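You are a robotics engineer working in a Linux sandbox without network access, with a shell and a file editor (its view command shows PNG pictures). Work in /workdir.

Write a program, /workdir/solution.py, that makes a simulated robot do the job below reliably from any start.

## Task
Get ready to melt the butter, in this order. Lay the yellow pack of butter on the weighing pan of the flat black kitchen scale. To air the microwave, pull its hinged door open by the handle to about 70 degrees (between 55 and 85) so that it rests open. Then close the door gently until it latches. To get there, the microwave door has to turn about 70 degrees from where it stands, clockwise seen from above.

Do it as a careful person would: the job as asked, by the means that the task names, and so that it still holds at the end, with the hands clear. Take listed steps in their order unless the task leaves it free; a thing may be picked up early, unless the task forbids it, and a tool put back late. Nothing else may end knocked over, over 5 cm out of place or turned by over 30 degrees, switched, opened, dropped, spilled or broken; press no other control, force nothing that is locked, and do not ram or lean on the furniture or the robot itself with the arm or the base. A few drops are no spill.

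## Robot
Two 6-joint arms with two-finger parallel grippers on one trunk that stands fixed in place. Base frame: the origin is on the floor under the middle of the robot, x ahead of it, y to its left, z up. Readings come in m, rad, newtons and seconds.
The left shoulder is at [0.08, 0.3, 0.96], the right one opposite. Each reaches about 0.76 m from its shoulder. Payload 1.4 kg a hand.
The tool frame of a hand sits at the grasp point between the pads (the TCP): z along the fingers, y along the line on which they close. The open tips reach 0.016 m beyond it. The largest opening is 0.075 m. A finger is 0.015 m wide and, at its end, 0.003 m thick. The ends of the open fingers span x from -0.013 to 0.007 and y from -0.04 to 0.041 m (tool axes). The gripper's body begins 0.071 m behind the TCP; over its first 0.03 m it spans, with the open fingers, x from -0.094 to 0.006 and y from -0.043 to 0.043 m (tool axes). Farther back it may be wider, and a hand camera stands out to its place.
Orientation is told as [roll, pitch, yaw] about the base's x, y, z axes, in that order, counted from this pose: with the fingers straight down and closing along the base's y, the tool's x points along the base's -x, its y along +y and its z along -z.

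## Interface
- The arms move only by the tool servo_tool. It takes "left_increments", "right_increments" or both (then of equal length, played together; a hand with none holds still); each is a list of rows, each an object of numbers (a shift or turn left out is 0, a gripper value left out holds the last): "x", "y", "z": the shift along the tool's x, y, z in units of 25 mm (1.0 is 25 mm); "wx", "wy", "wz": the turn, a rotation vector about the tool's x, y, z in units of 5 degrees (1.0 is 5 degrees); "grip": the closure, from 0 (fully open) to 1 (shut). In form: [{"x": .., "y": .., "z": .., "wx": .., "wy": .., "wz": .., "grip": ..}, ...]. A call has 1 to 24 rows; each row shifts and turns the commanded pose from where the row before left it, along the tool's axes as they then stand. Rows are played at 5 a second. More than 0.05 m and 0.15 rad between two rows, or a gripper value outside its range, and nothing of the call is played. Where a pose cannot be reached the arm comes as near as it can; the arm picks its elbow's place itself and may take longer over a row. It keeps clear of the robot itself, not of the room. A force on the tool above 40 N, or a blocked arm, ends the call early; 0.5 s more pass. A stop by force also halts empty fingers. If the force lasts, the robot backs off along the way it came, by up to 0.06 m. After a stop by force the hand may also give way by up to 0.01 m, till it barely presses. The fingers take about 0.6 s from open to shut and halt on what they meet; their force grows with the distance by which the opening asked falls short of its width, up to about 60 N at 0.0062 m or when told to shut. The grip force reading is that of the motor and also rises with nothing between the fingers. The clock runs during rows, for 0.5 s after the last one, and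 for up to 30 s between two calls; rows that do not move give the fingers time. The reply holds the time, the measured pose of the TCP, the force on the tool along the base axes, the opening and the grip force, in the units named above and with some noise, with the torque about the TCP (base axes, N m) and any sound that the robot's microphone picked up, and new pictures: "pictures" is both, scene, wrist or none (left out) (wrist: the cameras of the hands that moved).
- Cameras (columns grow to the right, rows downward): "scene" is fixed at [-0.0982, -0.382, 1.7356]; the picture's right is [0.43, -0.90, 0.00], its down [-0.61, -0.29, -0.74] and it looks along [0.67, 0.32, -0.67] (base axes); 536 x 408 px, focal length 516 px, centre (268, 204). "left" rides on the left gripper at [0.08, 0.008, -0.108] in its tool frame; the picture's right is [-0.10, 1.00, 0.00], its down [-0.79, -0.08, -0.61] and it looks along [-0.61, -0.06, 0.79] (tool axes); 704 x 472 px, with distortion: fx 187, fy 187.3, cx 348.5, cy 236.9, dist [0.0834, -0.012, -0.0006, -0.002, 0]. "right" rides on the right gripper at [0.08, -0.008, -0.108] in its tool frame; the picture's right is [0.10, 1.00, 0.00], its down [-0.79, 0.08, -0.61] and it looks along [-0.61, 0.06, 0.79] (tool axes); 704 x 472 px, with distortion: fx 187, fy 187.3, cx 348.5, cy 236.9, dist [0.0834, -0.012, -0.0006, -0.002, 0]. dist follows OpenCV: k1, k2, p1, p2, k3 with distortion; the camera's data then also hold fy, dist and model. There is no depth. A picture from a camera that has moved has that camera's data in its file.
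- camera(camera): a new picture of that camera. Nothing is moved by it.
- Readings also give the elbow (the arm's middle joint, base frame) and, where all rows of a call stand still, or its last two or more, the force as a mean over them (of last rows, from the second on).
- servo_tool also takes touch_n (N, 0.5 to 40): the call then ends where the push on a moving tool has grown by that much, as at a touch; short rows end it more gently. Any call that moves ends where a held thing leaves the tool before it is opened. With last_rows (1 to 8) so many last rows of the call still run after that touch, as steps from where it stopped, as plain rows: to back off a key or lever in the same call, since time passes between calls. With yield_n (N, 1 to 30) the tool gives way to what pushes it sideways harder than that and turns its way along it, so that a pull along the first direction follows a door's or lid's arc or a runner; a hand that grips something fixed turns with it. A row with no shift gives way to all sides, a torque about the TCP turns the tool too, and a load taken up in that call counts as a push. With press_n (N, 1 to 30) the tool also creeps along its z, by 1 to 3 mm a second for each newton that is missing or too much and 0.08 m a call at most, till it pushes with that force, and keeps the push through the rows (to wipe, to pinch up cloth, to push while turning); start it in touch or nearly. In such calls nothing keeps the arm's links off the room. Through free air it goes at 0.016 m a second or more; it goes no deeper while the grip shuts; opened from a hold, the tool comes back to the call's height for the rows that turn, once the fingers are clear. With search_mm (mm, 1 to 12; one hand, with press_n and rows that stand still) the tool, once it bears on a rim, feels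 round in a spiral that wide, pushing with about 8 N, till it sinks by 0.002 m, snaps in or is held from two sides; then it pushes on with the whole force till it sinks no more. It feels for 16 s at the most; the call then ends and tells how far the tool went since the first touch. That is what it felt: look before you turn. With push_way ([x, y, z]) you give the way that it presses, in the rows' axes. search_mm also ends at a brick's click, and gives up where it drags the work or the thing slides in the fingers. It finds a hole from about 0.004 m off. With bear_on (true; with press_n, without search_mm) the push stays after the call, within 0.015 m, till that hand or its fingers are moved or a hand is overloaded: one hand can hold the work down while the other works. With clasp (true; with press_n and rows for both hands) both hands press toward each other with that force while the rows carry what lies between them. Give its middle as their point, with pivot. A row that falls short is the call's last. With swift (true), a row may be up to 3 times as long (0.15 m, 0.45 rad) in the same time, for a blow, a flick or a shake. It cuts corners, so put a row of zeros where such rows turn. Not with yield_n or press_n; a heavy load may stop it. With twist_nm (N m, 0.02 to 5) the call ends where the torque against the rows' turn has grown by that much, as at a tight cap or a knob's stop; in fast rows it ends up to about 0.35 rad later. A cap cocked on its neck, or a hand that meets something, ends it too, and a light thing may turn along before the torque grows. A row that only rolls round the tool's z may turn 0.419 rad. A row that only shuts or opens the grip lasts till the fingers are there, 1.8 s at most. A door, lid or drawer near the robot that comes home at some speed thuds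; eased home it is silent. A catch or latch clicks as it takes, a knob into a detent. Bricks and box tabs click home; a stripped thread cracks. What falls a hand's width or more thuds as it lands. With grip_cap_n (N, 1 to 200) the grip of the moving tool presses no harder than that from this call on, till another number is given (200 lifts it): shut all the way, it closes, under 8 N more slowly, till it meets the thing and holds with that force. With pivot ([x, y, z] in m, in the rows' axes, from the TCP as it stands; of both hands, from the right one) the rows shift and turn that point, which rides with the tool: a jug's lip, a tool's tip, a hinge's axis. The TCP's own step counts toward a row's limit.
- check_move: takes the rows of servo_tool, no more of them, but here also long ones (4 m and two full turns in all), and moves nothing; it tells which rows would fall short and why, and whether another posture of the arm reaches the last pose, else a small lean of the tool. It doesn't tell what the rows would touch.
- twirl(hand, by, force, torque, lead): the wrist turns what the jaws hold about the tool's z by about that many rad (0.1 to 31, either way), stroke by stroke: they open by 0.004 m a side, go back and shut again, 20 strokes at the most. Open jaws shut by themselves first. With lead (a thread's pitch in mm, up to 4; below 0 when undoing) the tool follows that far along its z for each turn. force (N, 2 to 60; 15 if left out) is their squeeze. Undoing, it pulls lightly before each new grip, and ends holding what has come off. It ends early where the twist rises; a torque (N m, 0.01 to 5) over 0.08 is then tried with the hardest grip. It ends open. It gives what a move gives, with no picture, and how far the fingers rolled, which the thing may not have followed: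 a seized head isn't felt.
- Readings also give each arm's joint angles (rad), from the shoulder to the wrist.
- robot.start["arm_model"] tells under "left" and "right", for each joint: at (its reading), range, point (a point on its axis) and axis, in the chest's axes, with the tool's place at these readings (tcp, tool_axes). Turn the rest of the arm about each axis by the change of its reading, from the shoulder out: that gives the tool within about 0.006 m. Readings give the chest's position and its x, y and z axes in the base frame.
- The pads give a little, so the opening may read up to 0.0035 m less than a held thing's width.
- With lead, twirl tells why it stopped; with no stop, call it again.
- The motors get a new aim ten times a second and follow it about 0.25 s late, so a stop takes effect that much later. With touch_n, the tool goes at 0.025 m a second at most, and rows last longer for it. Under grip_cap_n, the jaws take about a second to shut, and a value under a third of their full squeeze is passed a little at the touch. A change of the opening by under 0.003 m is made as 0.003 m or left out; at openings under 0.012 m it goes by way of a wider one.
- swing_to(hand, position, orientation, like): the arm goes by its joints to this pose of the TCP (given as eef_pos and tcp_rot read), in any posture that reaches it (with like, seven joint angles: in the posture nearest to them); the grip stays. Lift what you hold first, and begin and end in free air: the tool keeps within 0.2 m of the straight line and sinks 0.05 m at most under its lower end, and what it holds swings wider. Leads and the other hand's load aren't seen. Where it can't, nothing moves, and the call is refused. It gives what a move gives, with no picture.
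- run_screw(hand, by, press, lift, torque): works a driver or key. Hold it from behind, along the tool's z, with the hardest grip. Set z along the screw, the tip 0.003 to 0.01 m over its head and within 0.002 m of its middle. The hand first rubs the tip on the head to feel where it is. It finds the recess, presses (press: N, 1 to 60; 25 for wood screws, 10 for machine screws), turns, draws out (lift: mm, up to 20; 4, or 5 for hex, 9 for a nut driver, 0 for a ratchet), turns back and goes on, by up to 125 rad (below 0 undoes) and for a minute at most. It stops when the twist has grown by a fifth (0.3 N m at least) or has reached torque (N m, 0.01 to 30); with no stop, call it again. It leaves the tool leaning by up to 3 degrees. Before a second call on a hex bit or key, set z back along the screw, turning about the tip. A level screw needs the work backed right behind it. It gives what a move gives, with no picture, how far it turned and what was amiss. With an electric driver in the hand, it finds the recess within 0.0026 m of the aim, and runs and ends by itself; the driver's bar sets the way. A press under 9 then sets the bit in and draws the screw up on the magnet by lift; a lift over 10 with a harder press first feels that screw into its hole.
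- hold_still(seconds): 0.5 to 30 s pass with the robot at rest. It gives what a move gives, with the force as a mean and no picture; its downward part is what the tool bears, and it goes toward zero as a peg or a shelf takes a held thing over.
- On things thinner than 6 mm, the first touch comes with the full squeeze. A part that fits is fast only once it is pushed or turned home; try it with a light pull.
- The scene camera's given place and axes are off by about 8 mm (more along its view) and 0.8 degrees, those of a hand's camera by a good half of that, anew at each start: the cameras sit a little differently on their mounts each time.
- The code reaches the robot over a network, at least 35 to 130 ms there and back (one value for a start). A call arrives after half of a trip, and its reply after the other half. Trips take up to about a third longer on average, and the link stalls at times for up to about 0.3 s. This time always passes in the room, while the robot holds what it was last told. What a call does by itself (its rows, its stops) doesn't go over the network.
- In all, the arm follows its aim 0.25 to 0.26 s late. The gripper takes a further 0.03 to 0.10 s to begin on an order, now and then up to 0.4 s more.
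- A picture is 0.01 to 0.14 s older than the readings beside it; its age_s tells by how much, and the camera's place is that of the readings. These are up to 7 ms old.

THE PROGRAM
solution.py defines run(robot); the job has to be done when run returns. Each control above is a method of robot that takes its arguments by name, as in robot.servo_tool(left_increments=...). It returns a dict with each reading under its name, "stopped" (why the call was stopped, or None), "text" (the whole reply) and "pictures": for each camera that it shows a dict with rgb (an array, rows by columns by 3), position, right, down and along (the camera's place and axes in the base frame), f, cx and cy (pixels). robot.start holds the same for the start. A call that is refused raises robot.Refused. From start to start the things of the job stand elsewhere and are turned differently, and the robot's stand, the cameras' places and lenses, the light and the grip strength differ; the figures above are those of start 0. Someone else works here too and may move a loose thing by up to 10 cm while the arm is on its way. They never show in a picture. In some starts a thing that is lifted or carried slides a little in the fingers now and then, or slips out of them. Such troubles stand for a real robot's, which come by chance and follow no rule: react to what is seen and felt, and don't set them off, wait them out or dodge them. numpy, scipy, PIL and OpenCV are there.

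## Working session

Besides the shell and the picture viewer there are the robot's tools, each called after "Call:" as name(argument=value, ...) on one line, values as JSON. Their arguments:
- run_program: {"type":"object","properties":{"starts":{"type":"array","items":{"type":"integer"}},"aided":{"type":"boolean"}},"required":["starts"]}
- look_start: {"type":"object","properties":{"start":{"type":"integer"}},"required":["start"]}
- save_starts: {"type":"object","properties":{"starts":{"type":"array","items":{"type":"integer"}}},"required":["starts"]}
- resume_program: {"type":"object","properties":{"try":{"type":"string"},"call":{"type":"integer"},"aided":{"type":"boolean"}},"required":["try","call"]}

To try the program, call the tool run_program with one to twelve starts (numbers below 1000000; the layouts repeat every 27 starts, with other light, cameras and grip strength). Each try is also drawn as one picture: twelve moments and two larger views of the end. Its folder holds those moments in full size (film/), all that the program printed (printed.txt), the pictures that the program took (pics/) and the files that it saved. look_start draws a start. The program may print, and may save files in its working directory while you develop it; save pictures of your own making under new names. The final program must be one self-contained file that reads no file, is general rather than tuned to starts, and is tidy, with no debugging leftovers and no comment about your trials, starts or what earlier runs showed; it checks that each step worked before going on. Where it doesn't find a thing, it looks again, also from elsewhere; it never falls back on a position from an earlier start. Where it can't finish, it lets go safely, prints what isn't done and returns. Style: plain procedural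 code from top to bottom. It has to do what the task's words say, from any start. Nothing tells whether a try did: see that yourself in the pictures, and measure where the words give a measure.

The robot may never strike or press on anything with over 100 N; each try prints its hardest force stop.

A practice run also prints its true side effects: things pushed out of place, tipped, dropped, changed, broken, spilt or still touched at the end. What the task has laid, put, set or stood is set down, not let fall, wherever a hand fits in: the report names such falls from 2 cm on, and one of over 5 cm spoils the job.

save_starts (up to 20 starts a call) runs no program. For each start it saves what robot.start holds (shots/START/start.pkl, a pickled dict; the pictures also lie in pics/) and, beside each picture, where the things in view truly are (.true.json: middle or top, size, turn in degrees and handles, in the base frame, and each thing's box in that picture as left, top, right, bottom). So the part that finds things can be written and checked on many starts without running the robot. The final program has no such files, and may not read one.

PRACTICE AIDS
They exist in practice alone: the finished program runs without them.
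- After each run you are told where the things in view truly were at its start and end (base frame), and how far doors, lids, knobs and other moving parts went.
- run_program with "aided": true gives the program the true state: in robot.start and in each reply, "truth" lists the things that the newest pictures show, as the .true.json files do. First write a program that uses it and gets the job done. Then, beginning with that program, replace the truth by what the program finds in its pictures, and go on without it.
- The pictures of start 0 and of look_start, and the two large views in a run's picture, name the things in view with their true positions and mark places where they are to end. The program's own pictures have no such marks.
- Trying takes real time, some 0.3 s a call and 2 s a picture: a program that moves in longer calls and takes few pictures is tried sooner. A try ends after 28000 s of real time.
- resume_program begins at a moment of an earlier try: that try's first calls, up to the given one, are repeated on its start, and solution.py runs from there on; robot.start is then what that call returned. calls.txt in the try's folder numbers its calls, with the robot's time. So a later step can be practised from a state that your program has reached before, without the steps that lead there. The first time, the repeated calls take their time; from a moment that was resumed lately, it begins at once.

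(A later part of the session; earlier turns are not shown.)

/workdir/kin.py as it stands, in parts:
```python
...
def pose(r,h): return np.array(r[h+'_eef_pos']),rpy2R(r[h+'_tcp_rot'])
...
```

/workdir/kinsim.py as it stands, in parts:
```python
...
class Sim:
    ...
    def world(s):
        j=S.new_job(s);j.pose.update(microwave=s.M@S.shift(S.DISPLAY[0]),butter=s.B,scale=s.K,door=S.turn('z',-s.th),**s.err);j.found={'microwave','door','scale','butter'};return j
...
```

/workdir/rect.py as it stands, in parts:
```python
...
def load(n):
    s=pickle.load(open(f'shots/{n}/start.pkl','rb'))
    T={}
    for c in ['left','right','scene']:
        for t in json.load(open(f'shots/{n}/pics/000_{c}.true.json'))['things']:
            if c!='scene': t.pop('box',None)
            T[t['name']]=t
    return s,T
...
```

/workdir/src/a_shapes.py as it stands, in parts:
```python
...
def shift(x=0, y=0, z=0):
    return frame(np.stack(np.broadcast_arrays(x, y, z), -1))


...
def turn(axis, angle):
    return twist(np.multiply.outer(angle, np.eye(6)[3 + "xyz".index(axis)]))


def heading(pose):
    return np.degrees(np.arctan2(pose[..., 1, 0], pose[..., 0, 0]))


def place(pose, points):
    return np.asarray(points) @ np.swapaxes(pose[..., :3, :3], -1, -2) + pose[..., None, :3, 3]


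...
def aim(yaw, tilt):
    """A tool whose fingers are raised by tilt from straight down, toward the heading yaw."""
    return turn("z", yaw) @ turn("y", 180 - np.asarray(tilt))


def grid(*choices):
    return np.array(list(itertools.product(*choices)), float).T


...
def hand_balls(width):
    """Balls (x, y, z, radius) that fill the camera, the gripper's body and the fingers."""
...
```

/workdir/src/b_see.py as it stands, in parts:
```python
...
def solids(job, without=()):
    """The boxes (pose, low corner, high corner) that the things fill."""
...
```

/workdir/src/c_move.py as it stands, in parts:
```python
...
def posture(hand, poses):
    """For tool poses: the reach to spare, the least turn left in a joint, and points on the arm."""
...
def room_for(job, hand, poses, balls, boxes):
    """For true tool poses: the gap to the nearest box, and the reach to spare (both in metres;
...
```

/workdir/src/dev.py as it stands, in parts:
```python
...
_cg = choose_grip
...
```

```bash
cd /workdir && grep -v "fit right ok.*right err.*mount [^m]*$" runs/011_start24/dbg.txt | head -70 | cut -c1-210
```

```text
  #1 t1.9 right 6rows [ 0.3005 -0.2462  0.9962] F [-0.6, -0.4, -2.8] w 0.075 0.0 
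  #2 t5.8 right 16rows [ 0.3681 -0.2995  1.1445] F [2.9, 0.6, 4.9] w 0.075 0.1 
  #4 t10.4 right 9rows [ 0.3877 -0.3295  1.0978] F [-2.9, 1.7, -4.6] w 0.075 0.0 
     settled True 0.005 [ 0.1 -0.4  0.   0.2 -0.8 -0.2]
  #5 fit right ok 71/71 chi 1 1.4s scale [ 0.5491 -0.408   0.9103] -134.9 
  #5 fit right ok 63/63 chi 4 1.8s butter [ 0.6255 -0.2685  0.9099] -142.6 tilt 0 
   butter grip ([180.0, 45.0, 0.0, -7.0, -0.015, 0.034, 0.005], 3.92918399643011, 0.0)
  #6 t29.7 right 10rows [ 0.5838 -0.2907  1.0256] F [-11.2, 1.9, -4.7] w 0.075 0.1 
     settled True 0.005 [ 0.  -0.4 -3.3  0.2  0.3  0.4]
  #7 fit right ok 58/64 chi 0 0.2s butter [ 0.6269 -0.2673  0.9096] -141.6 tilt 0 
  #8 t33.3 right 5rows [ 0.6042 -0.2786  0.9872] F [-4.0, -0.1, -2.1] w 0.075 0.1 
     settled True 0.004 [ 2.   2.4 -0.2 -0.6  0.5 -0.1]
  #9 fit right NO 15/17 chi 1 0.5s microwave [1.0115 0.0522 0.0006] -135.8 door -0.0 right err [14.8 -1.8 -3.2] [ 0.4  2.8 -1.2] mount [-3.2  0.9 -6.7]
  #9 fit right ok 54/60 chi 0 0.2s butter [ 0.6263 -0.2668  0.9097] -141.8 tilt 0 
  #10 t36.7 right 5rows [ 0.6262 -0.2676  0.9546] F [-10.5, 0.1, -2.0] w 0.075 0.0 
     settle off [-3.  -0.7 -0.1 -0.3 -0.4 -0.5]
  #11 t37.6 right 1rows [ 0.6276 -0.268   0.9523] F [0.3, -1.9, 2.1] w 0.075 0.1 
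     settle off [-2.  -1.6  2.2  0.5 -0.5  0.1]
  #12 t38.5 right 1rows [ 0.6217 -0.2685  0.9457] F [-5.6, 0.8, -1.7] w 0.075 0.0 
     settle off [ 6.3  1.   2.8 -0.3  0.8  0.3]
  #13 t39.4 right 1rows [ 0.6245 -0.2681  0.9504] F [-7.3, 0.0, -2.2] w 0.075 0.0 
     settled True 0.0025 [ 1.2 -0.1  1.5  0.1  0.2  0. ]
  #14 t41.2 right 3rows [ 0.6245 -0.2679  0.9507] F [-1.2, -0.3, -0.2] w 0.064 26.9 
  #15 t42.5 right 3rows [ 0.6166 -0.268   0.9556] F [-6.4, 0.4, -3.9] w 0.0638 26.0 
     settle off [12.6  4.2  2.6 -0.8  2.   0.9]
  #16 t43.5 right 2rows [ 0.6205 -0.2677  0.9637] F [-8.3, 0.3, -4.9] w 0.0638 26.0 
     settle off [ 4.4  2.3 -0.5 -0.4  1.3  0.4]
  #17 t44.4 right 1rows [ 0.6227 -0.2665  0.9645] F [2.3, 0.1, 0.2] w 0.0638 26.1  heard: click
     settled True 0.004 [ 2.1  2.2  0.8 -0.4  0.6  0.2]
  #18 fit right NO 8/8 chi 0 0.5s microwave [1.0114 0.0523 0.0005] -135.8 door -0.0 right err [14.7 -2.  -3.5] [ 0.2  3.  -1.1] mount [-3.2  0.9 -6.7]
  #18 fit right ok 35/39 chi 3 0.3s butter [ 0.625  -0.2669  0.9237] -146.1 tilt 1 
  #18 fit right ok 18/18 chi 0 0.2s scale [ 0.545  -0.4071  0.9106] -134.7 
  #19 t50.6 right 16rows [ 0.5636 -0.419   0.9835] F [6.2, -2.1, -0.4] w 0.0638 26.1  heard: click
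     settle off [-0.7 -3.1  8.6  0.5 -1.3  0.4]
  #20 t51.7 right 2rows [ 0.5551 -0.4187  0.9822] F [2.7, -1.1, -3.8] w 0.0638 25.8 
     settle off [ 5.7  1.   4.2 -0.3 -0.   0.5]
  #21 t52.7 right 1rows [ 0.5573 -0.4185  0.993 ] F [6.2, -2.5, -2.4] w 0.0638 25.7 
     settled True 0.005 [-3.3  0.2 -2.2 -0.1 -0.4 -0.3]
  #22 fit right NO 0/0 chi 0 1.6s microwave [1.0125 0.0508 0.0002] -136.1 door -0.0 right err [17.3 -0.4 -3. ] [ 0.5  2.9 -0.4] mount [-3.2  0.9 -6.7]
  #22 fit right ok 36/37 chi 1 0.9s butter [ 0.558  -0.42    0.9515] -148.2 tilt 0 
  #22 fit right ok 56/57 chi 5 0.5s scale [ 0.5442 -0.4158  0.9108] -136.2 
  #23 t56.5 right 3rows [ 0.5552 -0.4271  0.9911] F [6.1, -2.0, -0.9] w 0.0638 26.0 
     settled True 0.005 [-2.5  1.3 -1.  -0.3 -0.1 -0.6]
  #24 fit right NO 0/0 chi 0 0.7s microwave [1.0131 0.0481 0.0001] -136.3 door -0.0 right err [15.6 -1.  -2.4] [-0.1  2.4  0.5] mount [-3.2  0.9 -6.7]
  #24 fit right ok 37/37 chi 0 0.3s butter [ 0.5567 -0.4274  0.9504] -150.3 tilt 0 
  #24 fit right ok 52/59 chi 0 0.2s scale [ 0.5437 -0.4163  0.9109] -136.4 
  #25 t60.5 right 6rows [ 0.5561 -0.4284  0.9713] F [5.5, -2.8, -0.2] w 0.0638 25.9 
  #26 t61.4 right 1rows [ 0.5561 -0.4292  0.9689] F [4.5, -0.5, -0.4] w 0.0638 25.1 
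  #27 t62.8 right 3rows [ 0.559  -0.4282  0.9724] F [0.2, -1.3, -1.4] w 0.075 0.0 
  #28 t65.1 right 8rows [ 0.5233 -0.4473  1.0466] F [-1.0, 1.1, -3.1] w 0.075 0.1 
  #29 fit right NO 11/11 chi 1 0.5s microwave [1.0132 0.0481 0.0001] -136.3 door -0.0 right err [15.5 -1.1 -2.1] [-0.1  2.6  0.6] mount [-3.2  0.9 -6.7]
  #29 fit right ok 59/61 chi 0 0.2s scale [ 0.5441 -0.4164  0.9107] -136.4 
  #29 fit right ok 58/64 chi 0 0.2s butter [ 0.5579 -0.4305  0.9279] -150.1 tilt 0 
  #30 fit left ok 44/54 chi 4 0.2s left err [-0. -0.  0.] [-0. -0.  0.] mount [0.6 2.2 7.3] 
   bar grip right ([34.0, 0.0, 1.065, 0.0], 27, array([0.    , 0.    , 0.0043, 0.0054]), 0.0, 0.0, 0.07210275029553953)
  #31 t73.0 right 15rows [ 0.6348 -0.1428  1.0909] F [-6.6, -4.7, -0.5] w 0.075 0.0 
     settle off [-11.5  -2.2  -6.1  -0.4  -0.9   0.2]
  #32 t74.0 right 2rows [ 0.6417 -0.1413  1.0789] F [-4.2, -2.2, -0.7] w 0.075 0.0 
     settled True 0.005 [ 0.4  0.7  0.2 -0.2 -0.2 -0.2]
  #34 t78.8 right 3rows [ 0.6424 -0.1413  1.0813] F [-3.3, -0.4, -0.5] w 0.0328 0.1 
  #35 t80.5 right 5rows [ 0.6887 -0.1438  1.083 ] F [-7.3, -2.0, -1.2] w 0.0328 0.1 
     settled True 0.003 [-2.   0.7 -1.   0.2 -0.4  0. ]
  #37 t83.2 right 3rows [ 0.6888 -0.144   1.0833] F [-5.5, -1.6, -1.5] w 0.0328 0.0 
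  #38 t84.9 right 5rows [ 0.7352 -0.1534  1.083 ] F [-4.1, -0.6, -1.6] w 0.0328 0.0 
     settled True 0.003 [-0.4  0.2  0.2  0.2 -0.4 -0.1]
  #39 t86.8 right 3rows [ 0.7354 -0.1541  1.0823] F [-8.4, -2.4, -0.7] w 0.0115 35.0 
  #40 t91.4 right 20rows [ 0.6753 -0.039   1.081 ] F [-5.1, -4.9, 0.7] w 0.0111 33.7 
  #41 t94.5 right 12rows [ 0.6661 -0.0105  1.0816] F [3.6, -1.0, -1.1] w 0.0113 34.3 
  #42 t96.0 right 3rows [0.6594 0.0018 1.0824] F [-6.0, -4.3, -1.5] w 0.0342 0.0 
  #43 t98.7 right 10rows [0.5744 0.0183 1.0724] F [4.3, 5.0, 0.7] w 0.0342 0.0 
```

View /workdir/runs/011_start24/film.png

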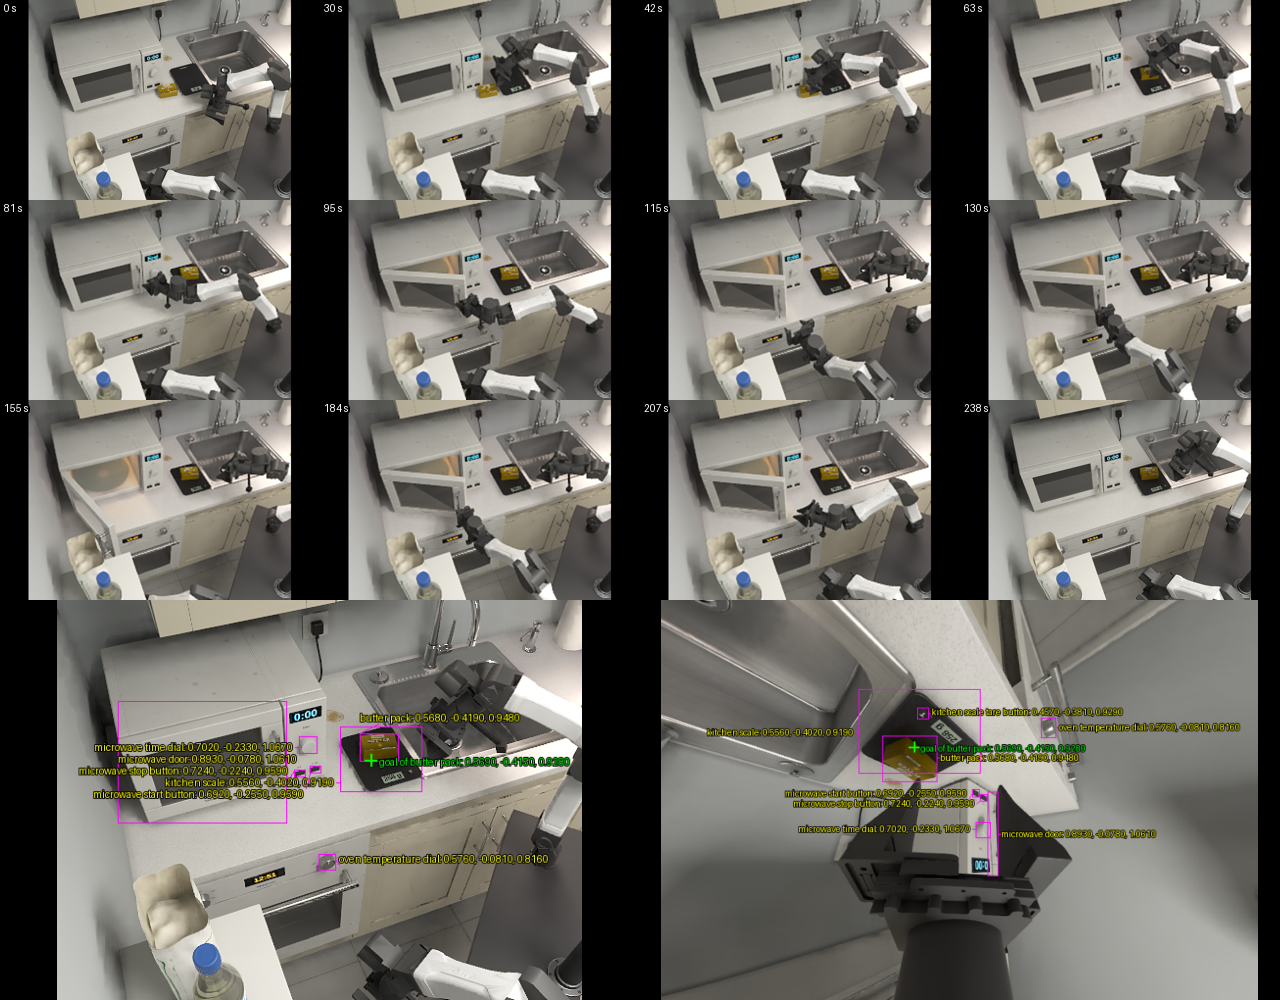

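```bash
cd /workdir && grep -v "fit right ok.*right err.*mount [^m]*$" runs/011_start2/dbg.txt | grep -v "NO.*microwave" | head -90 | cut -c1-170
```

```text
  #1 t1.8 right 6rows [ 0.2995 -0.2467  0.9938] F [-2.2, -0.8, -3.3] w 0.075 0.2 
  #2 t5.6 right 16rows [ 0.368  -0.3013  1.1486] F [1.0, 1.7, 3.4] w 0.075 0.1 
  #4 t10.5 right 9rows [ 0.3812 -0.3273  1.0893] F [-3.6, 1.4, -2.8] w 0.075 0.1 
     settled True 0.005 [ 2.   2.9  1.9 -0.5 -0.7  0.1]
  #5 fit right ok 74/74 chi 0 1.3s scale [ 0.4922 -0.4208  0.9103] -135.0 
  #5 fit right ok 49/55 chi 7 1.8s butter [ 0.5945 -0.2221  0.9091] -43.4 tilt 0 
   butter grip ([0.0, 50.0, 0.0, 0.0, 0.0, 0.029, 0.0065], 1.5906250000000002, 0.0)
  #6 t31.1 right 12rows [ 0.566  -0.1956  1.0096] F [-11.5, -6.6, -5.1] w 0.075 0.1 
     settled True 0.005 [-2.5 -0.3  0.8  0.1  0.   0.3]
  #7 fit right ok 56/64 chi 0 0.3s butter [ 0.5922 -0.2222  0.9093] -42.7 tilt 0 
  #8 t34.4 right 4rows [ 0.5758 -0.2081  0.9674] F [9.2, 6.2, 2.1] w 0.075 0.0 
     settle off [ 5.2 -0.1  4.   0.7 -0.5 -0.7]
  #9 t35.1 right 1rows [ 0.5761 -0.2084  0.9708] F [2.6, 1.6, -0.7] w 0.075 0.0 
     settled True 0.004 [ 2.4 -0.1  2.1 -0.1  0.2 -0.3]
  #10 fit right ok 48/64 chi 0 0.2s butter [ 0.5925 -0.2225  0.9096] -42.8 tilt 0 
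  #11 t38.6 right 4rows [ 0.5935 -0.2275  0.9575] F [3.3, 2.6, 2.5] w 0.075 0.0 
     settle off [-13.2  -0.3 -10.   -0.6  -0.8   1.1]
  #12 t39.8 right 3rows [ 0.5936 -0.2267  0.9412] F [-1.0, -0.4, 0.7] w 0.075 0.1 
     settled True 0.0025 [-0.4  0.2  0.1 -0.3  0.1  0.1]
  #13 t41.5 right 3rows [ 0.5933 -0.227   0.9383] F [-4.4, -2.6, 0.2] w 0.0617 29.4 
  #14 t42.7 right 3rows [ 0.5878 -0.2274  0.9409] F [-1.0, -0.7, -2.1] w 0.0617 29.3 
     settle off [12.7 -4.1  5.7  1.   1.3 -1.4]
  #15 t43.7 right 2rows [ 0.5894 -0.2262  0.9457] F [-0.4, 0.2, -2.2] w 0.0617 29.4 
     settle off [ 8.8 -2.1  2.9  0.7  1.3 -1.1]
  #16 t44.7 right 2rows [ 0.5944 -0.2263  0.9498] F [3.2, 2.1, -2.1] w 0.0617 29.3 
     settle off [ 3.2  1.3  3.1  0.1  0.6 -0.1]
  #17 t45.5 right 1rows [ 0.595  -0.2264  0.952 ] F [6.8, 3.4, -1.0] w 0.0617 29.5 
     settled True 0.004 [ 1.2  1.6  2.1 -0.4  0.1  0.1]
  #18 fit right ok 31/31 chi 1 0.4s butter [ 0.5939 -0.2217  0.9225] -42.4 tilt 1 
  #18 fit right NO 14/35 chi 1 0.3s scale [ 0.4919 -0.4197  0.9106] -134.4 
  #18 fit right NO 9/44 chi 0 0.5s scale [ 0.6496 -0.2264  0.91  ] -134.7 
  #18 fit right ok 41/42 chi 13 0.5s scale [ 0.6723 -0.2261  0.9098] 120.5 
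  #19 t51.0 right 9rows [ 0.6069 -0.2207  0.9864] F [-16.9, 6.5, 0.9] w 0.0617 29.7 
     settle off [ 41.4   4.  -44.2   6.1   5.6   2.9]
  #20 t52.0 right 8rows [ 0.6068 -0.2202  0.9872] F [-10.8, 7.4, 4.3] w 0.0617 29.0 
     settle off [ 41.1   4.5 -45.    5.7   5.9   3. ]
  #21 t53.0 right 8rows [ 0.6068 -0.2201  0.987 ] F [-15.0, 8.3, 5.7] w 0.0617 29.8 
     settle off [ 41.3   4.6 -44.8   5.4   6.    2.9]
  #22 t54.0 right 8rows [ 0.6071 -0.2197  0.9874] F [-15.8, 9.9, 7.8] w 0.0617 29.5 
     settle off [ 40.9   5.1 -45.    4.9   6.3   3. ]
  #23 t55.0 right 8rows [ 0.6072 -0.2196  0.9874] F [-17.5, 11.0, 8.3] w 0.0617 29.2 
     settle off [ 40.8   5.2 -45.    4.5   6.3   2.9]
  #24 t56.0 right 8rows [ 0.6075 -0.2197  0.9874] F [-16.9, 12.2, 9.8] w 0.0617 29.7 
     settled False 0.005 [ 40.6   5.2 -44.8   4.4   6.4   2.9]
  #25 t60.2 right 18rows [ 0.665  -0.2149  0.9437] F [-3.4, 6.4, 5.8] w 0.0619 30.2 
  #26 t61.6 right 3rows [ 0.6772 -0.2234  0.9538] F [-4.0, 4.9, 0.0] w 0.0746 0.0 
  #27 t63.6 right 7rows [ 0.6384 -0.2331  1.0175] F [5.1, 0.8, 1.8] w 0.0749 0.2  heard: click
  #28 fit right NO 1/17 chi 0 0.2s scale [ 0.6721 -0.2262  0.9099] 120.4 
  #28 fit right NO 9/18 chi 10 0.5s scale [ 0.6577 -0.2263  0.91  ] -134.7 
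  #28 fit right NO 20/33 chi 16 0.5s scale [ 0.6577 -0.2263  0.91  ] -134.7 
  #28 fit right NO 14/43 chi 1 0.2s butter [ 0.6647 -0.2111  0.9278] -9.6 tilt 0 
  #28 fit right NO 0/37 chi 0 0.4s butter [ 0.6448 -0.2052  0.928 ] -134.7 tilt 0 
  #28 fit right NO 30/44 chi 8 0.4s butter [ 0.6448 -0.2052  0.928 ] -134.7 tilt 0 
  #28 fit right NO 4/39 chi 0 0.4s butter [ 0.6914 -0.1922  0.928 ] -134.7 tilt 0 
  #28 fit right NO 20/38 chi 12 0.5s butter [ 0.6914 -0.1922  0.928 ] -134.7 tilt 0 
  #28 fit right NO 9/40 chi 5 0.6s butter [ 0.5981 -0.1927  0.928 ] -134.7 tilt 0 
  #28 fit right NO 12/36 chi 6 0.5s butter [ 0.5981 -0.1927  0.928 ] -134.7 tilt 0 
  #29 t72.2 right 12rows [ 0.3808 -0.3326  1.0922] F [-2.0, 1.9, -4.2] w 0.0749 0.1 
     settled True 0.005 [ 2.9  1.2 -1.   0.5  0.8  0.6]
  #30 fit right NO 11/21 chi 1 0.2s scale [ 0.6721 -0.2262  0.9099] 120.4 
  #30 fit right ok 73/73 chi 0 0.4s scale [ 0.4926 -0.4191  0.9101] -134.5 
  #30 fit right ok 35/44 chi 8 0.2s butter [ 0.6387 -0.2182  0.9256] -7.5 tilt 0 
   butter grip ([0.0, 60.0, 0.0, 0.0, -0.0075, 0.034, 0.0065], 2.5153967080455923, 0.0)
  #31 t87.2 right 12rows [ 0.575  -0.2119  1.0269] F [-6.5, -1.8, -0.7] w 0.0749 0.1 
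     settle off [-2.3  0.7 -7.3 -0.4  0.1 -0.3]
  #32 t88.0 right 1rows [ 0.5815 -0.2126  1.0246] F [-8.7, -2.9, -3.7] w 0.0749 0.2 
     settled True 0.005 [-3.6  0.8 -0.4 -0.  -0.7  0.3]
  #33 fit right NO 14/64 chi 3 0.2s butter [ 0.6381 -0.2184  0.9255] -7.4 tilt 0 
  #33 fit right ok 48/64 chi 6 0.4s butter [ 0.6551 -0.2138  0.9093] 165.0 tilt 0 
  #34 t91.1 right 1rows [ 0.5824 -0.2126  1.0243] F [-0.4, 0.6, 1.4] w 0.0749 0.1 
  #35 fit right NO 11/11 chi 1 0.2s scale [ 0.4936 -0.4184  0.9107] -134.5 
  #35 fit right NO 0/24 chi 0 0.5s scale [ 0.6448 -0.2221  0.91  ] -134.8 
  #35 fit right NO 19/53 chi 20 0.5s scale [ 0.6448 -0.2221  0.91  ] -134.8 
  #35 fit right NO 5/13 chi 0 0.5s scale [ 0.5985 -0.3198  0.91  ] -134.8 
  #35 fit right NO 10/24 chi 12 0.6s scale [ 0.5985 -0.3198  0.91  ] -134.8 
  #35 fit right NO 1/29 chi 0 0.7s scale [ 0.7422 -0.1751  0.91  ] -134.8 
  #35 fit right NO 23/42 chi 12 0.8s scale [ 0.7422 -0.1751  0.91  ] -134.8 
  #35 fit right ok 51/64 chi 0 0.3s butter [ 0.6557 -0.2141  0.9091] 165.0 tilt 0 
  #36 t99.0 right 12rows [ 0.3859 -0.3341  1.0833] F [-2.2, 0.8, -4.0] w 0.0749 0.1 
     settle off [ 1.1 -0.8  7.7  0.4  1.   0.3]
  #37 t99.9 right 1rows [ 0.3831 -0.3331  1.0898] F [0.6, 0.9, -3.2] w 0.0749 0.1 
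     settled True 0.005 [0.3 0.2 0.7 0.  0.1 0.2]
  #38 fit right ok 73/73 chi 0 0.4s scale [ 0.4929 -0.4188  0.9108] -134.6 
  #38 fit right ok 48/48 chi 1 0.5s butter [ 0.657  -0.2111  0.9089] 166.2 tilt 0 
   butter grip ([180.0, 50.0, 0.0, 0.0, 0.0, 0.024, 0.0065], 2.4831882123924167, 0.36615106211860216)
  #39 t114.7 right 12rows [ 0.6115 -0.2044  1.0122] F [-11.7, -2.7, -4.9] w 0.0749 0.1 
     settle off [-5.5 -1.8 -8.3 -0.5 -0.5  0. ]
  #40 t115.8 right 2rows [ 0.6153 -0.202   1.0027] F [-10.6, -4.2, -3.9] w 0.0749 0.0 
     settled True 0.005 [-0.2  1.4  0.2 -0.  -0.1 -0. ]
  #41 fit right ok 53/64 chi 1 0.3s butter [ 0.6541 -0.2138  0.9096] 165.6 tilt 0 
```

View /workdir/runs/011_start2/film.png

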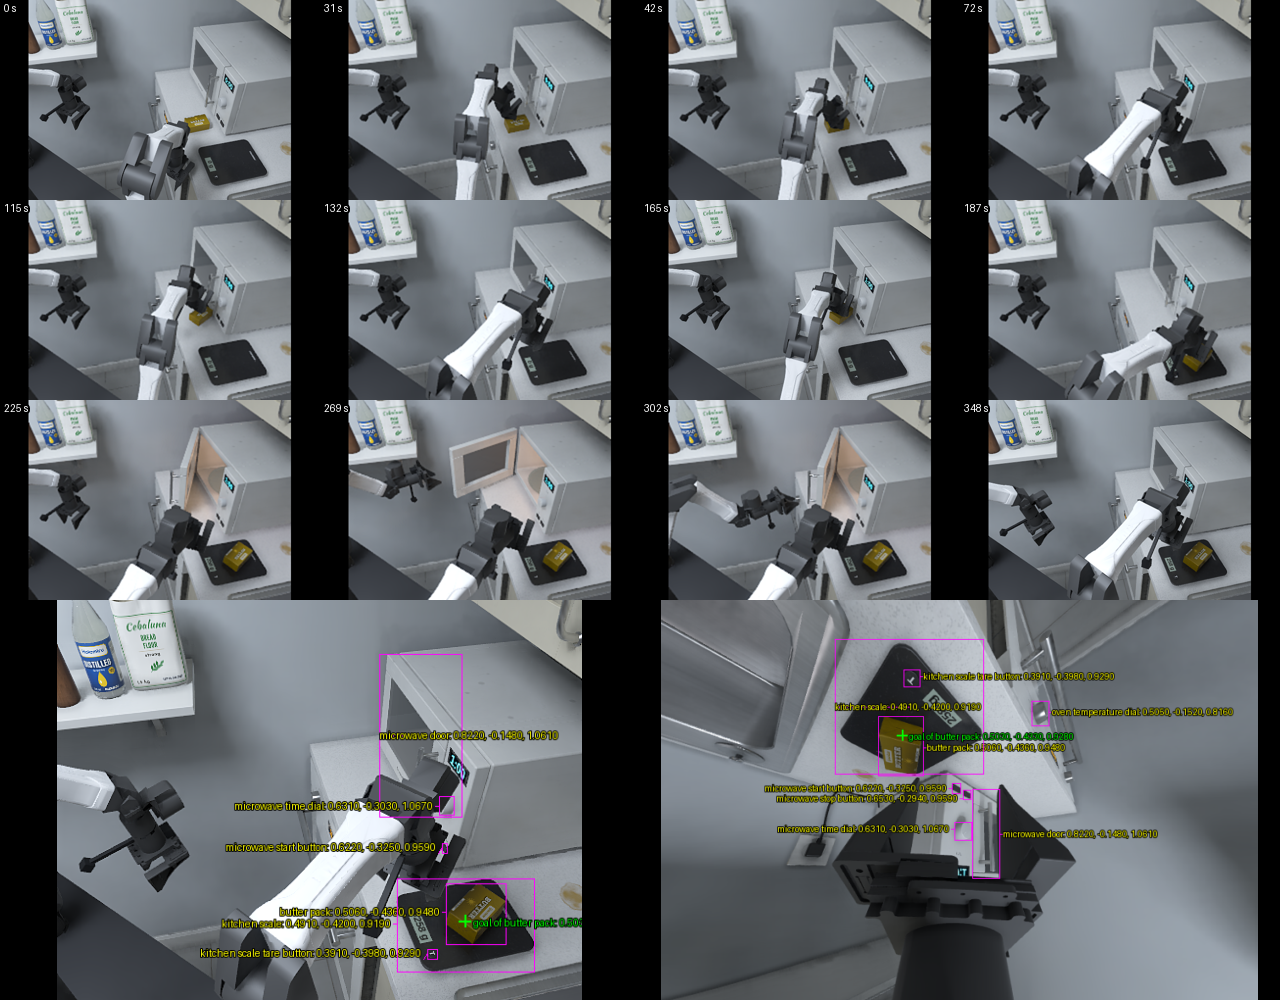

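```bash
cd /workdir && grep -v "fit right ok.*right err.*mount [^m]*$" runs/011_start3/dbg.txt | cut -c1-170; ls runs/011_start2/pics | head -20; cat replay.py | head -60
```

```text
  #1 t1.8 right 6rows [ 0.2989 -0.2468  0.9957] F [0.3, -0.6, -2.7] w 0.0749 0.1 
  #2 t5.7 right 16rows [ 0.3683 -0.2989  1.1452] F [-0.4, 0.7, 0.5] w 0.0749 0.0 
  #4 t9.9 right 9rows [ 0.3804 -0.3291  1.0882] F [-3.3, 1.2, -3.8] w 0.0749 0.1 
     settled True 0.005 [ 1.1  0.1  1.1  0.1 -0.6 -0.2]
  #5 fit right ok 67/67 chi 5 1.2s scale [ 0.6283 -0.4195  0.91  ] -135.2 
  #6 fit scene ok 64/69 chi 2 1.3s microwave [ 1.0134  0.0657 -0.0001] -134.8 door -0.0 
  #6 fit scene ok 58/61 chi 3 0.9s butter [ 0.7242 -0.1321  0.91  ] -171.4 tilt 0 
   butter grip ([180.0, 55.0, 0.0, 0.0, -0.0225, 0.034, 0.0065], 6.127496403591273, 0.0)
  #7 t22.1 right 15rows [ 0.6576 -0.1454  1.0108] F [-11.4, -2.5, -2.9] w 0.0749 0.1 
     settled True 0.005 [ 0.2 -2.8 -2.9 -0.3  0.7  0. ]
  #8 fit right NO 6/64 chi 1 0.2s butter [ 0.7234 -0.132   0.9099] -171.3 tilt 0 
  #8 fit right ok 51/64 chi 2 0.5s butter [ 0.7754 -0.0762  0.9093] -175.4 tilt 0 
  #9 t25.4 right 1rows [ 0.6625 -0.1433  1.0114] F [3.1, 0.2, 2.5] w 0.0749 0.2 
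  #10 fit right NO 0/0 chi 0 0.2s scale [ 0.6283 -0.4157  0.9101] -134.4 
  #10 fit right NO 16/59 chi 12 0.6s scale [ 0.7571 -0.1299  0.91  ] -134.5 
  #10 fit right NO 21/47 chi 10 0.5s scale [ 0.7571 -0.1299  0.91  ] -134.5 
  #10 fit right ok 51/64 chi 0 0.3s butter [ 0.7755 -0.076   0.9091] -175.5 tilt 0 
  #11 t32.2 right 15rows [ 0.3873 -0.3278  1.0848] F [5.0, 1.5, 3.2] w 0.0749 0.1 
     settle off [0.2 4.1 4.3 0.4 0.4 0. ]
  #12 t33.0 right 1rows [ 0.383  -0.3323  1.0859] F [0.1, 0.5, -3.0] w 0.0749 0.2 
     settled True 0.005 [ 3.4 -0.4  1.1  0.   0.8 -0. ]
  #13 fit right ok 67/67 chi 0 0.5s scale [ 0.6298 -0.4152  0.9099] -134.3 
  #13 fit right NO 11/11 chi 0 0.4s butter [ 0.7753 -0.0762  0.9092] -175.5 tilt 0 
  #13 fit right NO 6/15 chi 1 0.5s butter [ 0.7054 -0.0711  0.91  ] -134.6 tilt 0 
  #13 fit right NO 14/25 chi 2 0.5s butter [ 0.7054 -0.0711  0.91  ] -134.6 tilt 0 
  #14 fit scene ok 64/69 chi 0 0.5s microwave [1.0083 0.0683 0.0005] -134.6 door -0.0 
  #14 fit scene NO 34/53 chi 0 0.2s butter [ 0.7753 -0.0762  0.9092] -175.5 tilt 0 
  #14 fit scene NO 24/49 chi 4 0.5s butter [ 0.7437 -0.1006  0.91  ] -134.6 tilt 0 
  #14 fit scene NO 26/61 chi 3 0.4s butter [ 0.7437 -0.1006  0.91  ] -134.6 tilt 0 
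  #14 fit scene NO 19/48 chi 11 0.4s butter [ 0.8112 -0.0491  0.91  ] -134.6 tilt 0 
  #14 fit scene NO 22/49 chi 8 0.4s butter [ 0.8112 -0.0491  0.91  ] -134.6 tilt 0 
  #15 t40.7 right 6rows [ 0.4241 -0.2025  1.0944] F [-4.6, -1.8, -5.4] w 0.0749 0.0 
     settle off [-1.3 -2.5 -6.3 -0.3 -0.6  0.2]
  #16 t41.5 right 1rows [ 0.4266 -0.1994  1.0924] F [1.3, 0.2, 3.4] w 0.0749 0.1 
     settled True 0.005 [-2.8 -0.1 -2.8  0.1 -0.9 -0.3]
  #17 fit right ok 60/64 chi 0 0.6s butter [ 0.7776 -0.0747  0.9085] -175.4 tilt 0 
   butter grip ([180.0, 55.0, 0.0, 0.0, -0.0225, 0.034, 0.0065], 6.127496403591273, 0.0)
000_left.json
000_left.png
000_right.json
000_right.png
000_scene.json
000_scene.png
004_right.json
004_right.png
006_right.json
006_right.png
010_right.json
010_right.png
013_right.json
013_right.png
023_right.json
023_right.png
035_right.json
035_right.png
038_right.json
038_right.png
"""replay a logged run through the present solution.py (open loop); overlays go to tmp/ov_*.png"""
import pickle,sys,importlib,time,os,glob
import numpy as np,cv2
import solution as S
class Done(Exception): pass
class R:
    class Refused(Exception): pass
    def __init__(s,log): s.log=log;s.i=0;s.start=log[0][2]
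    def __getattr__(s,k):
        def g(**kw):
            s.i+=1
            if s.i>=len(s.log): raise Done()
            return s.log[s.i][2]
        return g
_ph=S.photograph;_look=S.look;last={}
def ph(job,c):
    v=_ph(job,c);last['v']=v;last['i']=len(S._LOG)-1;return v
def look(job,c,*n,**k):
    ok=_look(job,c,*n,**k);v=last['v'];K=2
    im=cv2.resize(np.clip(v.rgb[...,::-1],0,255).astype(np.uint8),None,fx=K,fy=K,interpolation=cv2.INTER_CUBIC)
    for name,E in {**{"microwave":S.PANEL_EDGES,"door":S.OPEN_DOOR_EDGES},**S.OUTLINES,**({v.name:S.finger_edges(v.name)} if v.name!="scene" and job.reading[v.name+"_width"]>.07 else {})}.items():
        if name in job.found or name==v.name:
            px,_,_,sh=S.outline_in(job,v,{name:E},np.zeros((1,len(job.cov))))
            for p in px[0][sh[0]]:
                if abs(p).max()<3000: cv2.circle(im,tuple((((p+.5)*K-.5)*16).astype(int).tolist()),20,(0,0,255),-1,cv2.LINE_AA,4)
    if v.name!='scene': im=im[::-1,::-1].copy()
    cv2.imwrite('tmp/ov_%s_%03d.png'%(last['d'],last['i']),im)
    return ok
S.photograph=ph;S.look=look
if __name__=='__main__':
    for d in sys.argv[1:]:
        S._DBG.clear();S._LOG.clear();print(d);last['d']=os.path.basename(d.rstrip('/'))
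        try: S.run(R(pickle.load(open(d+'/log.pkl','rb'))))
        except Done: pass
        finally: print('\n'.join(S._DBG))
```

```bash
cd /workdir && timeout 300 python replay.py runs/011_start2 > tmp/rp2.txt 2>&1; ls tmp/ov_011_start2* | head -8; cat > t30.py <<'E'
import pickle,numpy as np,solution as S,kinsim
from numpy.linalg import inv
s=kinsim.Sim(3,0,0);s.B=S.shift(.778,-.08,.91)@S.turn('z',-176);j=s.world();j.pose['right']=np.eye(4)
log=pickle.load(open('runs/011_start3/log.pkl','rb'));print(log[0][2]['chest position'],log[0][2]['arm_model']['right']['joints'][0] if 'joints' in log[0][2]['arm_model']['right'] else list(log[0][2]['arm_model']['right']))
print(inv(s.M)@s.B[:,3])
for tilt in(50,60,65,70,75):
  for along in(-.045,-.03):
    for h in (.029,.034):
      P=s.B@S.turn('z',180)@S.shift(along,0,h)@S.aim(0,tilt)
      g,r=S.room_for(j,'right',P[None],S.hand_balls(.075),S.solids(j,['butter']))
      print(tilt,along,h,g,r,S.posture('right',P[None])[:2])
E
python t30.py; grep "right err" runs/011_start3/dbg.txt | tail -2 | cut -c1-220
```

```text
tmp/ov_011_start2_003.png
tmp/ov_011_start2_005.png
tmp/ov_011_start2_007.png
tmp/ov_011_start2_010.png
tmp/ov_011_start2_018.png
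tmp/ov_011_start2_028.png
tmp/ov_011_start2_030.png
tmp/ov_011_start2_033.png
[0.0001, 0.0002, 0.9599] ['at', 'range', 'point', 'axis', 'slides', 'tcp', 'tool_axes']
[ 0.2694 -0.0658  0.91    1.    ]
50 -0.045 0.029 [-0.05] [-0.0452] (array([-0.0452]), array([0.7535]))
50 -0.045 0.034 [-0.05] [-0.0467] (array([-0.0467]), array([0.745]))
50 -0.03 0.029 [-0.05] [-0.0589] (array([-0.0589]), array([0.762]))
50 -0.03 0.034 [-0.05] [-0.0604] (array([-0.0604]), array([0.7537]))
60 -0.045 0.029 [-0.0098] [-0.0083] (array([-0.0083]), array([0.7473]))
60 -0.045 0.034 [-0.0048] [-0.0097] (array([-0.0097]), array([0.7565]))
60 -0.03 0.029 [-0.05] [-0.0222] (array([-0.0222]), array([0.7402]))
60 -0.03 0.034 [-0.05] [-0.0235] (array([-0.0235]), array([0.7491]))
65 -0.045 0.029 [-0.0224] [0.0083] (array([0.0083]), array([0.8977]))
65 -0.045 0.034 [-0.0174] [0.0071] (array([0.0071]), array([0.8938]))
65 -0.03 0.029 [-0.0224] [-0.0056] (array([-0.0056]), array([0.7152]))
65 -0.03 0.034 [-0.0174] [-0.0068] (array([-0.0068]), array([0.7245]))
70 -0.045 0.029 [-0.0331] [0.0234] (array([0.0234]), array([0.9873]))
70 -0.045 0.034 [-0.0297] [0.0224] (array([0.0224]), array([0.9903]))
70 -0.03 0.029 [-0.0347] [0.0094] (array([0.0094]), array([0.873]))
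70 -0.03 0.034 [-0.0297] [0.0084] (array([0.0084]), array([0.8719]))
75 -0.045 0.029 [-0.0358] [0.0367] (array([0.0367]), array([1.0277]))
75 -0.045 0.034 [-0.0358] [0.0358] (array([0.0358]), array([1.0332]))
75 -0.03 0.029 [-0.0456] [0.0226] (array([0.0226]), array([0.9423]))
75 -0.03 0.034 [-0.0418] [0.0217] (array([0.0217]), array([0.9465]))
  #17 fit right ok 54/54 chi 2 0.3s right err [ 3.9  0.8 -4.6] [ 0.2  0.4 -3.7] mount [-3.7 -1.2  2.4] 
  #17 fit right ok 116/117 chi 0 1.4s microwave [1.0083 0.0684 0.0004] -134.6 door -0.0 right err [ 4.7  0.5 -6.2] [ 0.2  0.3 -3.7] mount [-3.5 -1.3  1.8]
```

View /workdir/tmp/ov_011_start2_018.png

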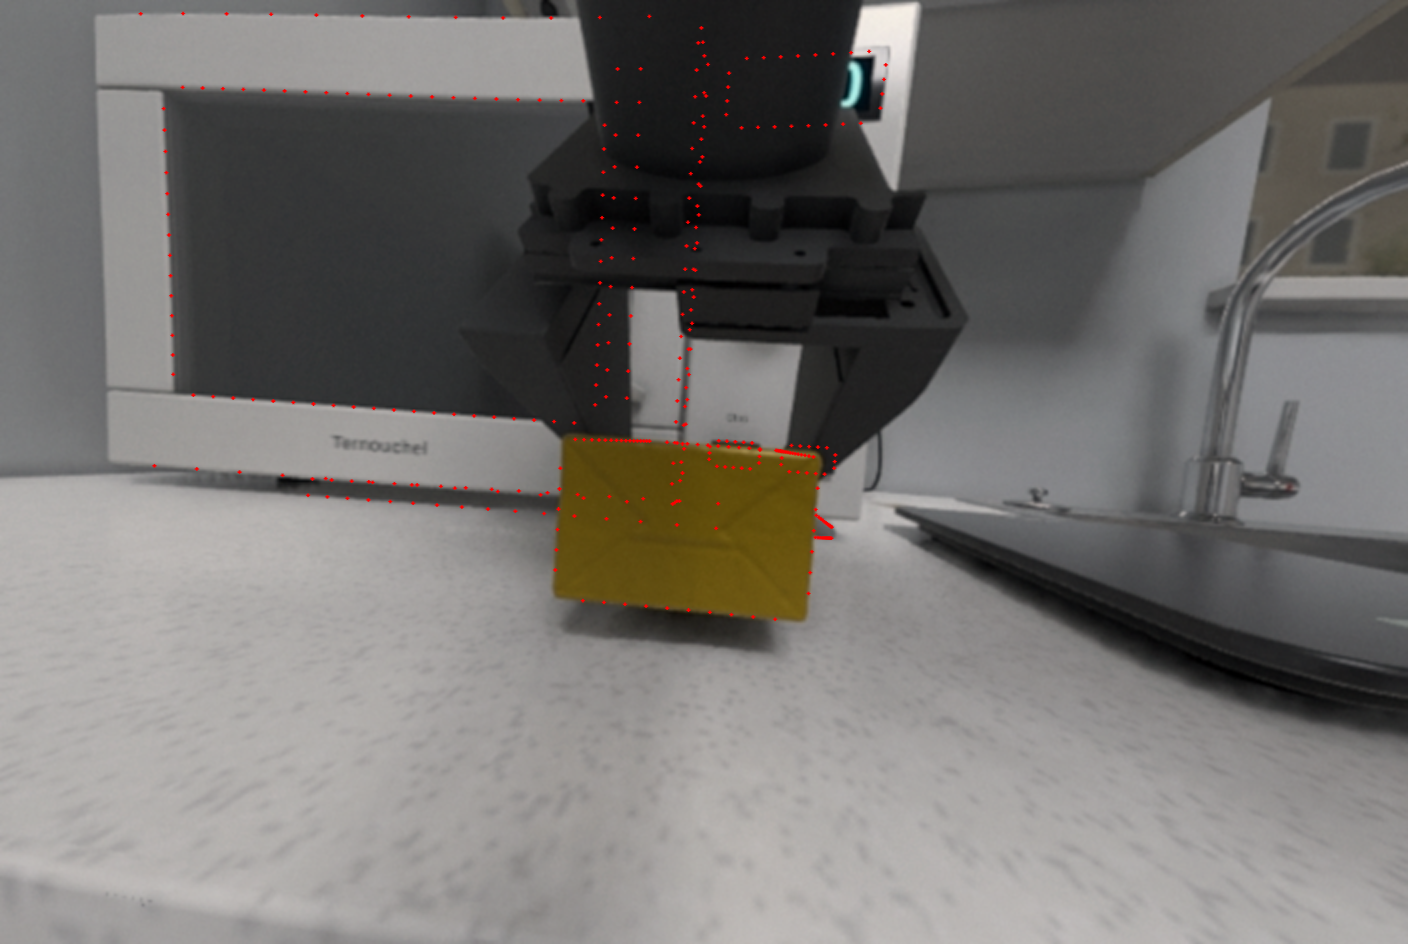

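```bash
cd /workdir && cp -r src tmp/src_011 && cat > t31.py <<'E'
import numpy as np,solution as S,kinsim,sys
from numpy.linalg import inv
for n in range(int(sys.argv[1]),27,2):
    s=kinsim.Sim(n,0,0);j=s.world();j.pose['right']=np.eye(4);S._cg(j)
    L=inv(s.M)@s.B;c=S.place(L,S.grid((-.05,.05),(-.031,.031),(0,)).T)
    K=inv(s.M)@s.K
    print(n,'B %.3f %.3f %4.0f'%(L[0,3],L[1,3],S.heading(L)%180),'front gap %.3f'%-c[:,1].max(),'d %.3f'%np.hypot(*(s.B[:2,3]-(.06,-.3))),'K %.3f %.3f'%tuple(K[:2,3]),j.last_grip[0],'%.1f %.1f'%j.last_grip[1:],flush=True)
E
(python t31.py 0 > tmp/k0.txt & python t31.py 1 > tmp/k1.txt; wait; cat tmp/k0.txt tmp/k1.txt | sort -n)
```

```text
0 B 0.341 -0.095  172 front gap 0.057 d 0.588 K 0.578 0.006 [180.0, 55.0, 0.0, -7.0, -0.015, 0.034, 0.0048] 5.2 0.0
1 B 0.512 -0.074   77 front gap 0.018 d 0.438 K 0.651 0.006 [0.0, 40.0, 0.0, 0.0, -0.0075, 0.029, 0.0065] 1.8 0.0
2 B 0.403 -0.096   92 front gap 0.045 d 0.537 K 0.613 -0.028 [180.0, 45.0, 0.0, 0.0, 0.0, 0.029, 0.0065] 1.5 0.0
3 B 0.339 -0.062  139 front gap 0.006 d 0.692 K 0.613 0.067 [180.0, 55.0, 0.0, 0.0, -0.0225, 0.034, 0.0065] 6.8 0.0
4 B 0.423 -0.129   77 front gap 0.073 d 0.501 K 0.653 0.006 [0.0, 45.0, 0.0, 7.0, 0.0, 0.029, 0.005] 2.7 0.0
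5 B 0.460 -0.148   99 front gap 0.094 d 0.460 K 0.644 0.006 [180.0, 35.0, 0.0, 0.0, 0.0, 0.029, 0.0065] 1.5 0.0
6 B 0.488 -0.109   40 front gap 0.053 d 0.463 K 0.660 0.006 [180.0, 45.0, -7.0, -7.0, 0.0075, 0.034, 0.0037] 5.3 0.0
7 B 0.525 -0.147   93 front gap 0.096 d 0.444 K 0.663 0.006 [0.0, 35.0, 0.0, 0.0, 0.0, 0.029, 0.0065] 1.5 0.0
8 B 0.280 -0.165  171 front gap 0.127 d 0.586 K 0.576 0.006 [0.0, 45.0, 0.0, 0.0, 0.0, 0.029, 0.0065] 1.5 0.0
9 B 0.349 -0.094  139 front gap 0.038 d 0.573 K 0.613 0.030 [180.0, 50.0, 0.0, 0.0, 0.0, 0.029, 0.0065] 1.6 0.0
10 B 0.553 -0.143  144 front gap 0.088 d 0.469 K 0.613 0.037 [180.0, 40.0, 0.0, 0.0, 0.0, 0.029, 0.0065] 1.5 0.0
11 B 0.605 -0.161  172 front gap 0.123 d 0.487 K 0.663 0.006 [180.0, 45.0, 0.0, 0.0, 0.0, 0.029, 0.0065] 1.5 0.0
12 B 0.370 -0.142  141 front gap 0.087 d 0.582 K 0.646 0.006 [0.0, 40.0, 0.0, 0.0, 0.0, 0.029, 0.0065] 1.5 0.0
13 B 0.388 -0.060   81 front gap 0.006 d 0.533 K 0.613 0.039 [0.0, 55.0, 0.0, 0.0, -0.015, 0.029, 0.0065] 2.9 0.0
14 B 0.389 -0.061   88 front gap 0.010 d 0.609 K 0.612 0.045 [180.0, 55.0, 7.0, 7.0, -0.0075, 0.034, 0.0036] 5.3 0.0
15 B 0.380 -0.132  138 front gap 0.076 d 0.494 K 0.613 -0.019 [180.0, 35.0, 0.0, 0.0, 0.0, 0.029, 0.0065] 1.5 0.0
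16 B 0.453 -0.098  118 front gap 0.039 d 0.568 K 0.613 0.077 [0.0, 50.0, 0.0, 0.0, 0.0, 0.029, 0.0065] 1.6 0.0
17 B 0.329 -0.134    9 front gap 0.095 d 0.578 K 0.613 0.047 [0.0, 45.0, 0.0, 0.0, 0.0, 0.029, 0.0065] 1.5 0.0
18 B 0.411 -0.064  114 front gap 0.006 d 0.513 K 0.613 0.060 [180.0, 50.0, 0.0, 0.0, -0.0075, 0.024, 0.0065] 2.0 0.4
19 B 0.435 -0.117   63 front gap 0.058 d 0.499 K 0.613 0.036 [0.0, 55.0, 7.0, 7.0, 0.0075, 0.029, 0.0036] 5.6 0.0
20 B 0.433 -0.107  121 front gap 0.049 d 0.468 K 0.652 0.006 [0.0, 35.0, 0.0, 0.0, 0.0, 0.029, 0.0065] 1.5 0.0
21 B 0.398 -0.108  170 front gap 0.069 d 0.533 K 0.648 0.006 [0.0, 35.0, 0.0, 0.0, 0.0, 0.029, 0.0065] 1.5 0.0
22 B 0.574 -0.157  154 front gap 0.107 d 0.513 K 0.612 0.042 [180.0, 55.0, 0.0, 0.0, -0.0075, 0.024, 0.0065] 1.9 0.2
23 B 0.431 -0.101   92 front gap 0.050 d 0.544 K 0.612 0.052 [180.0, 45.0, 0.0, 0.0, 0.0, 0.029, 0.0065] 1.5 0.0
24 B 0.499 -0.040  174 front gap 0.004 d 0.575 K 0.654 0.005 [180.0, 45.0, 0.0, -7.0, -0.015, 0.029, 0.005] 3.9 0.0
25 B 0.383 -0.127   80 front gap 0.072 d 0.564 K 0.573 0.006 [180.0, 60.0, 0.0, 7.0, 0.0, 0.034, 0.0048] 3.3 0.0
26 B 0.391 -0.112  143 front gap 0.058 d 0.497 K 0.573 0.006 [180.0, 35.0, 0.0, 0.0, 0.0, 0.029, 0.0065] 1.5 0.0
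```

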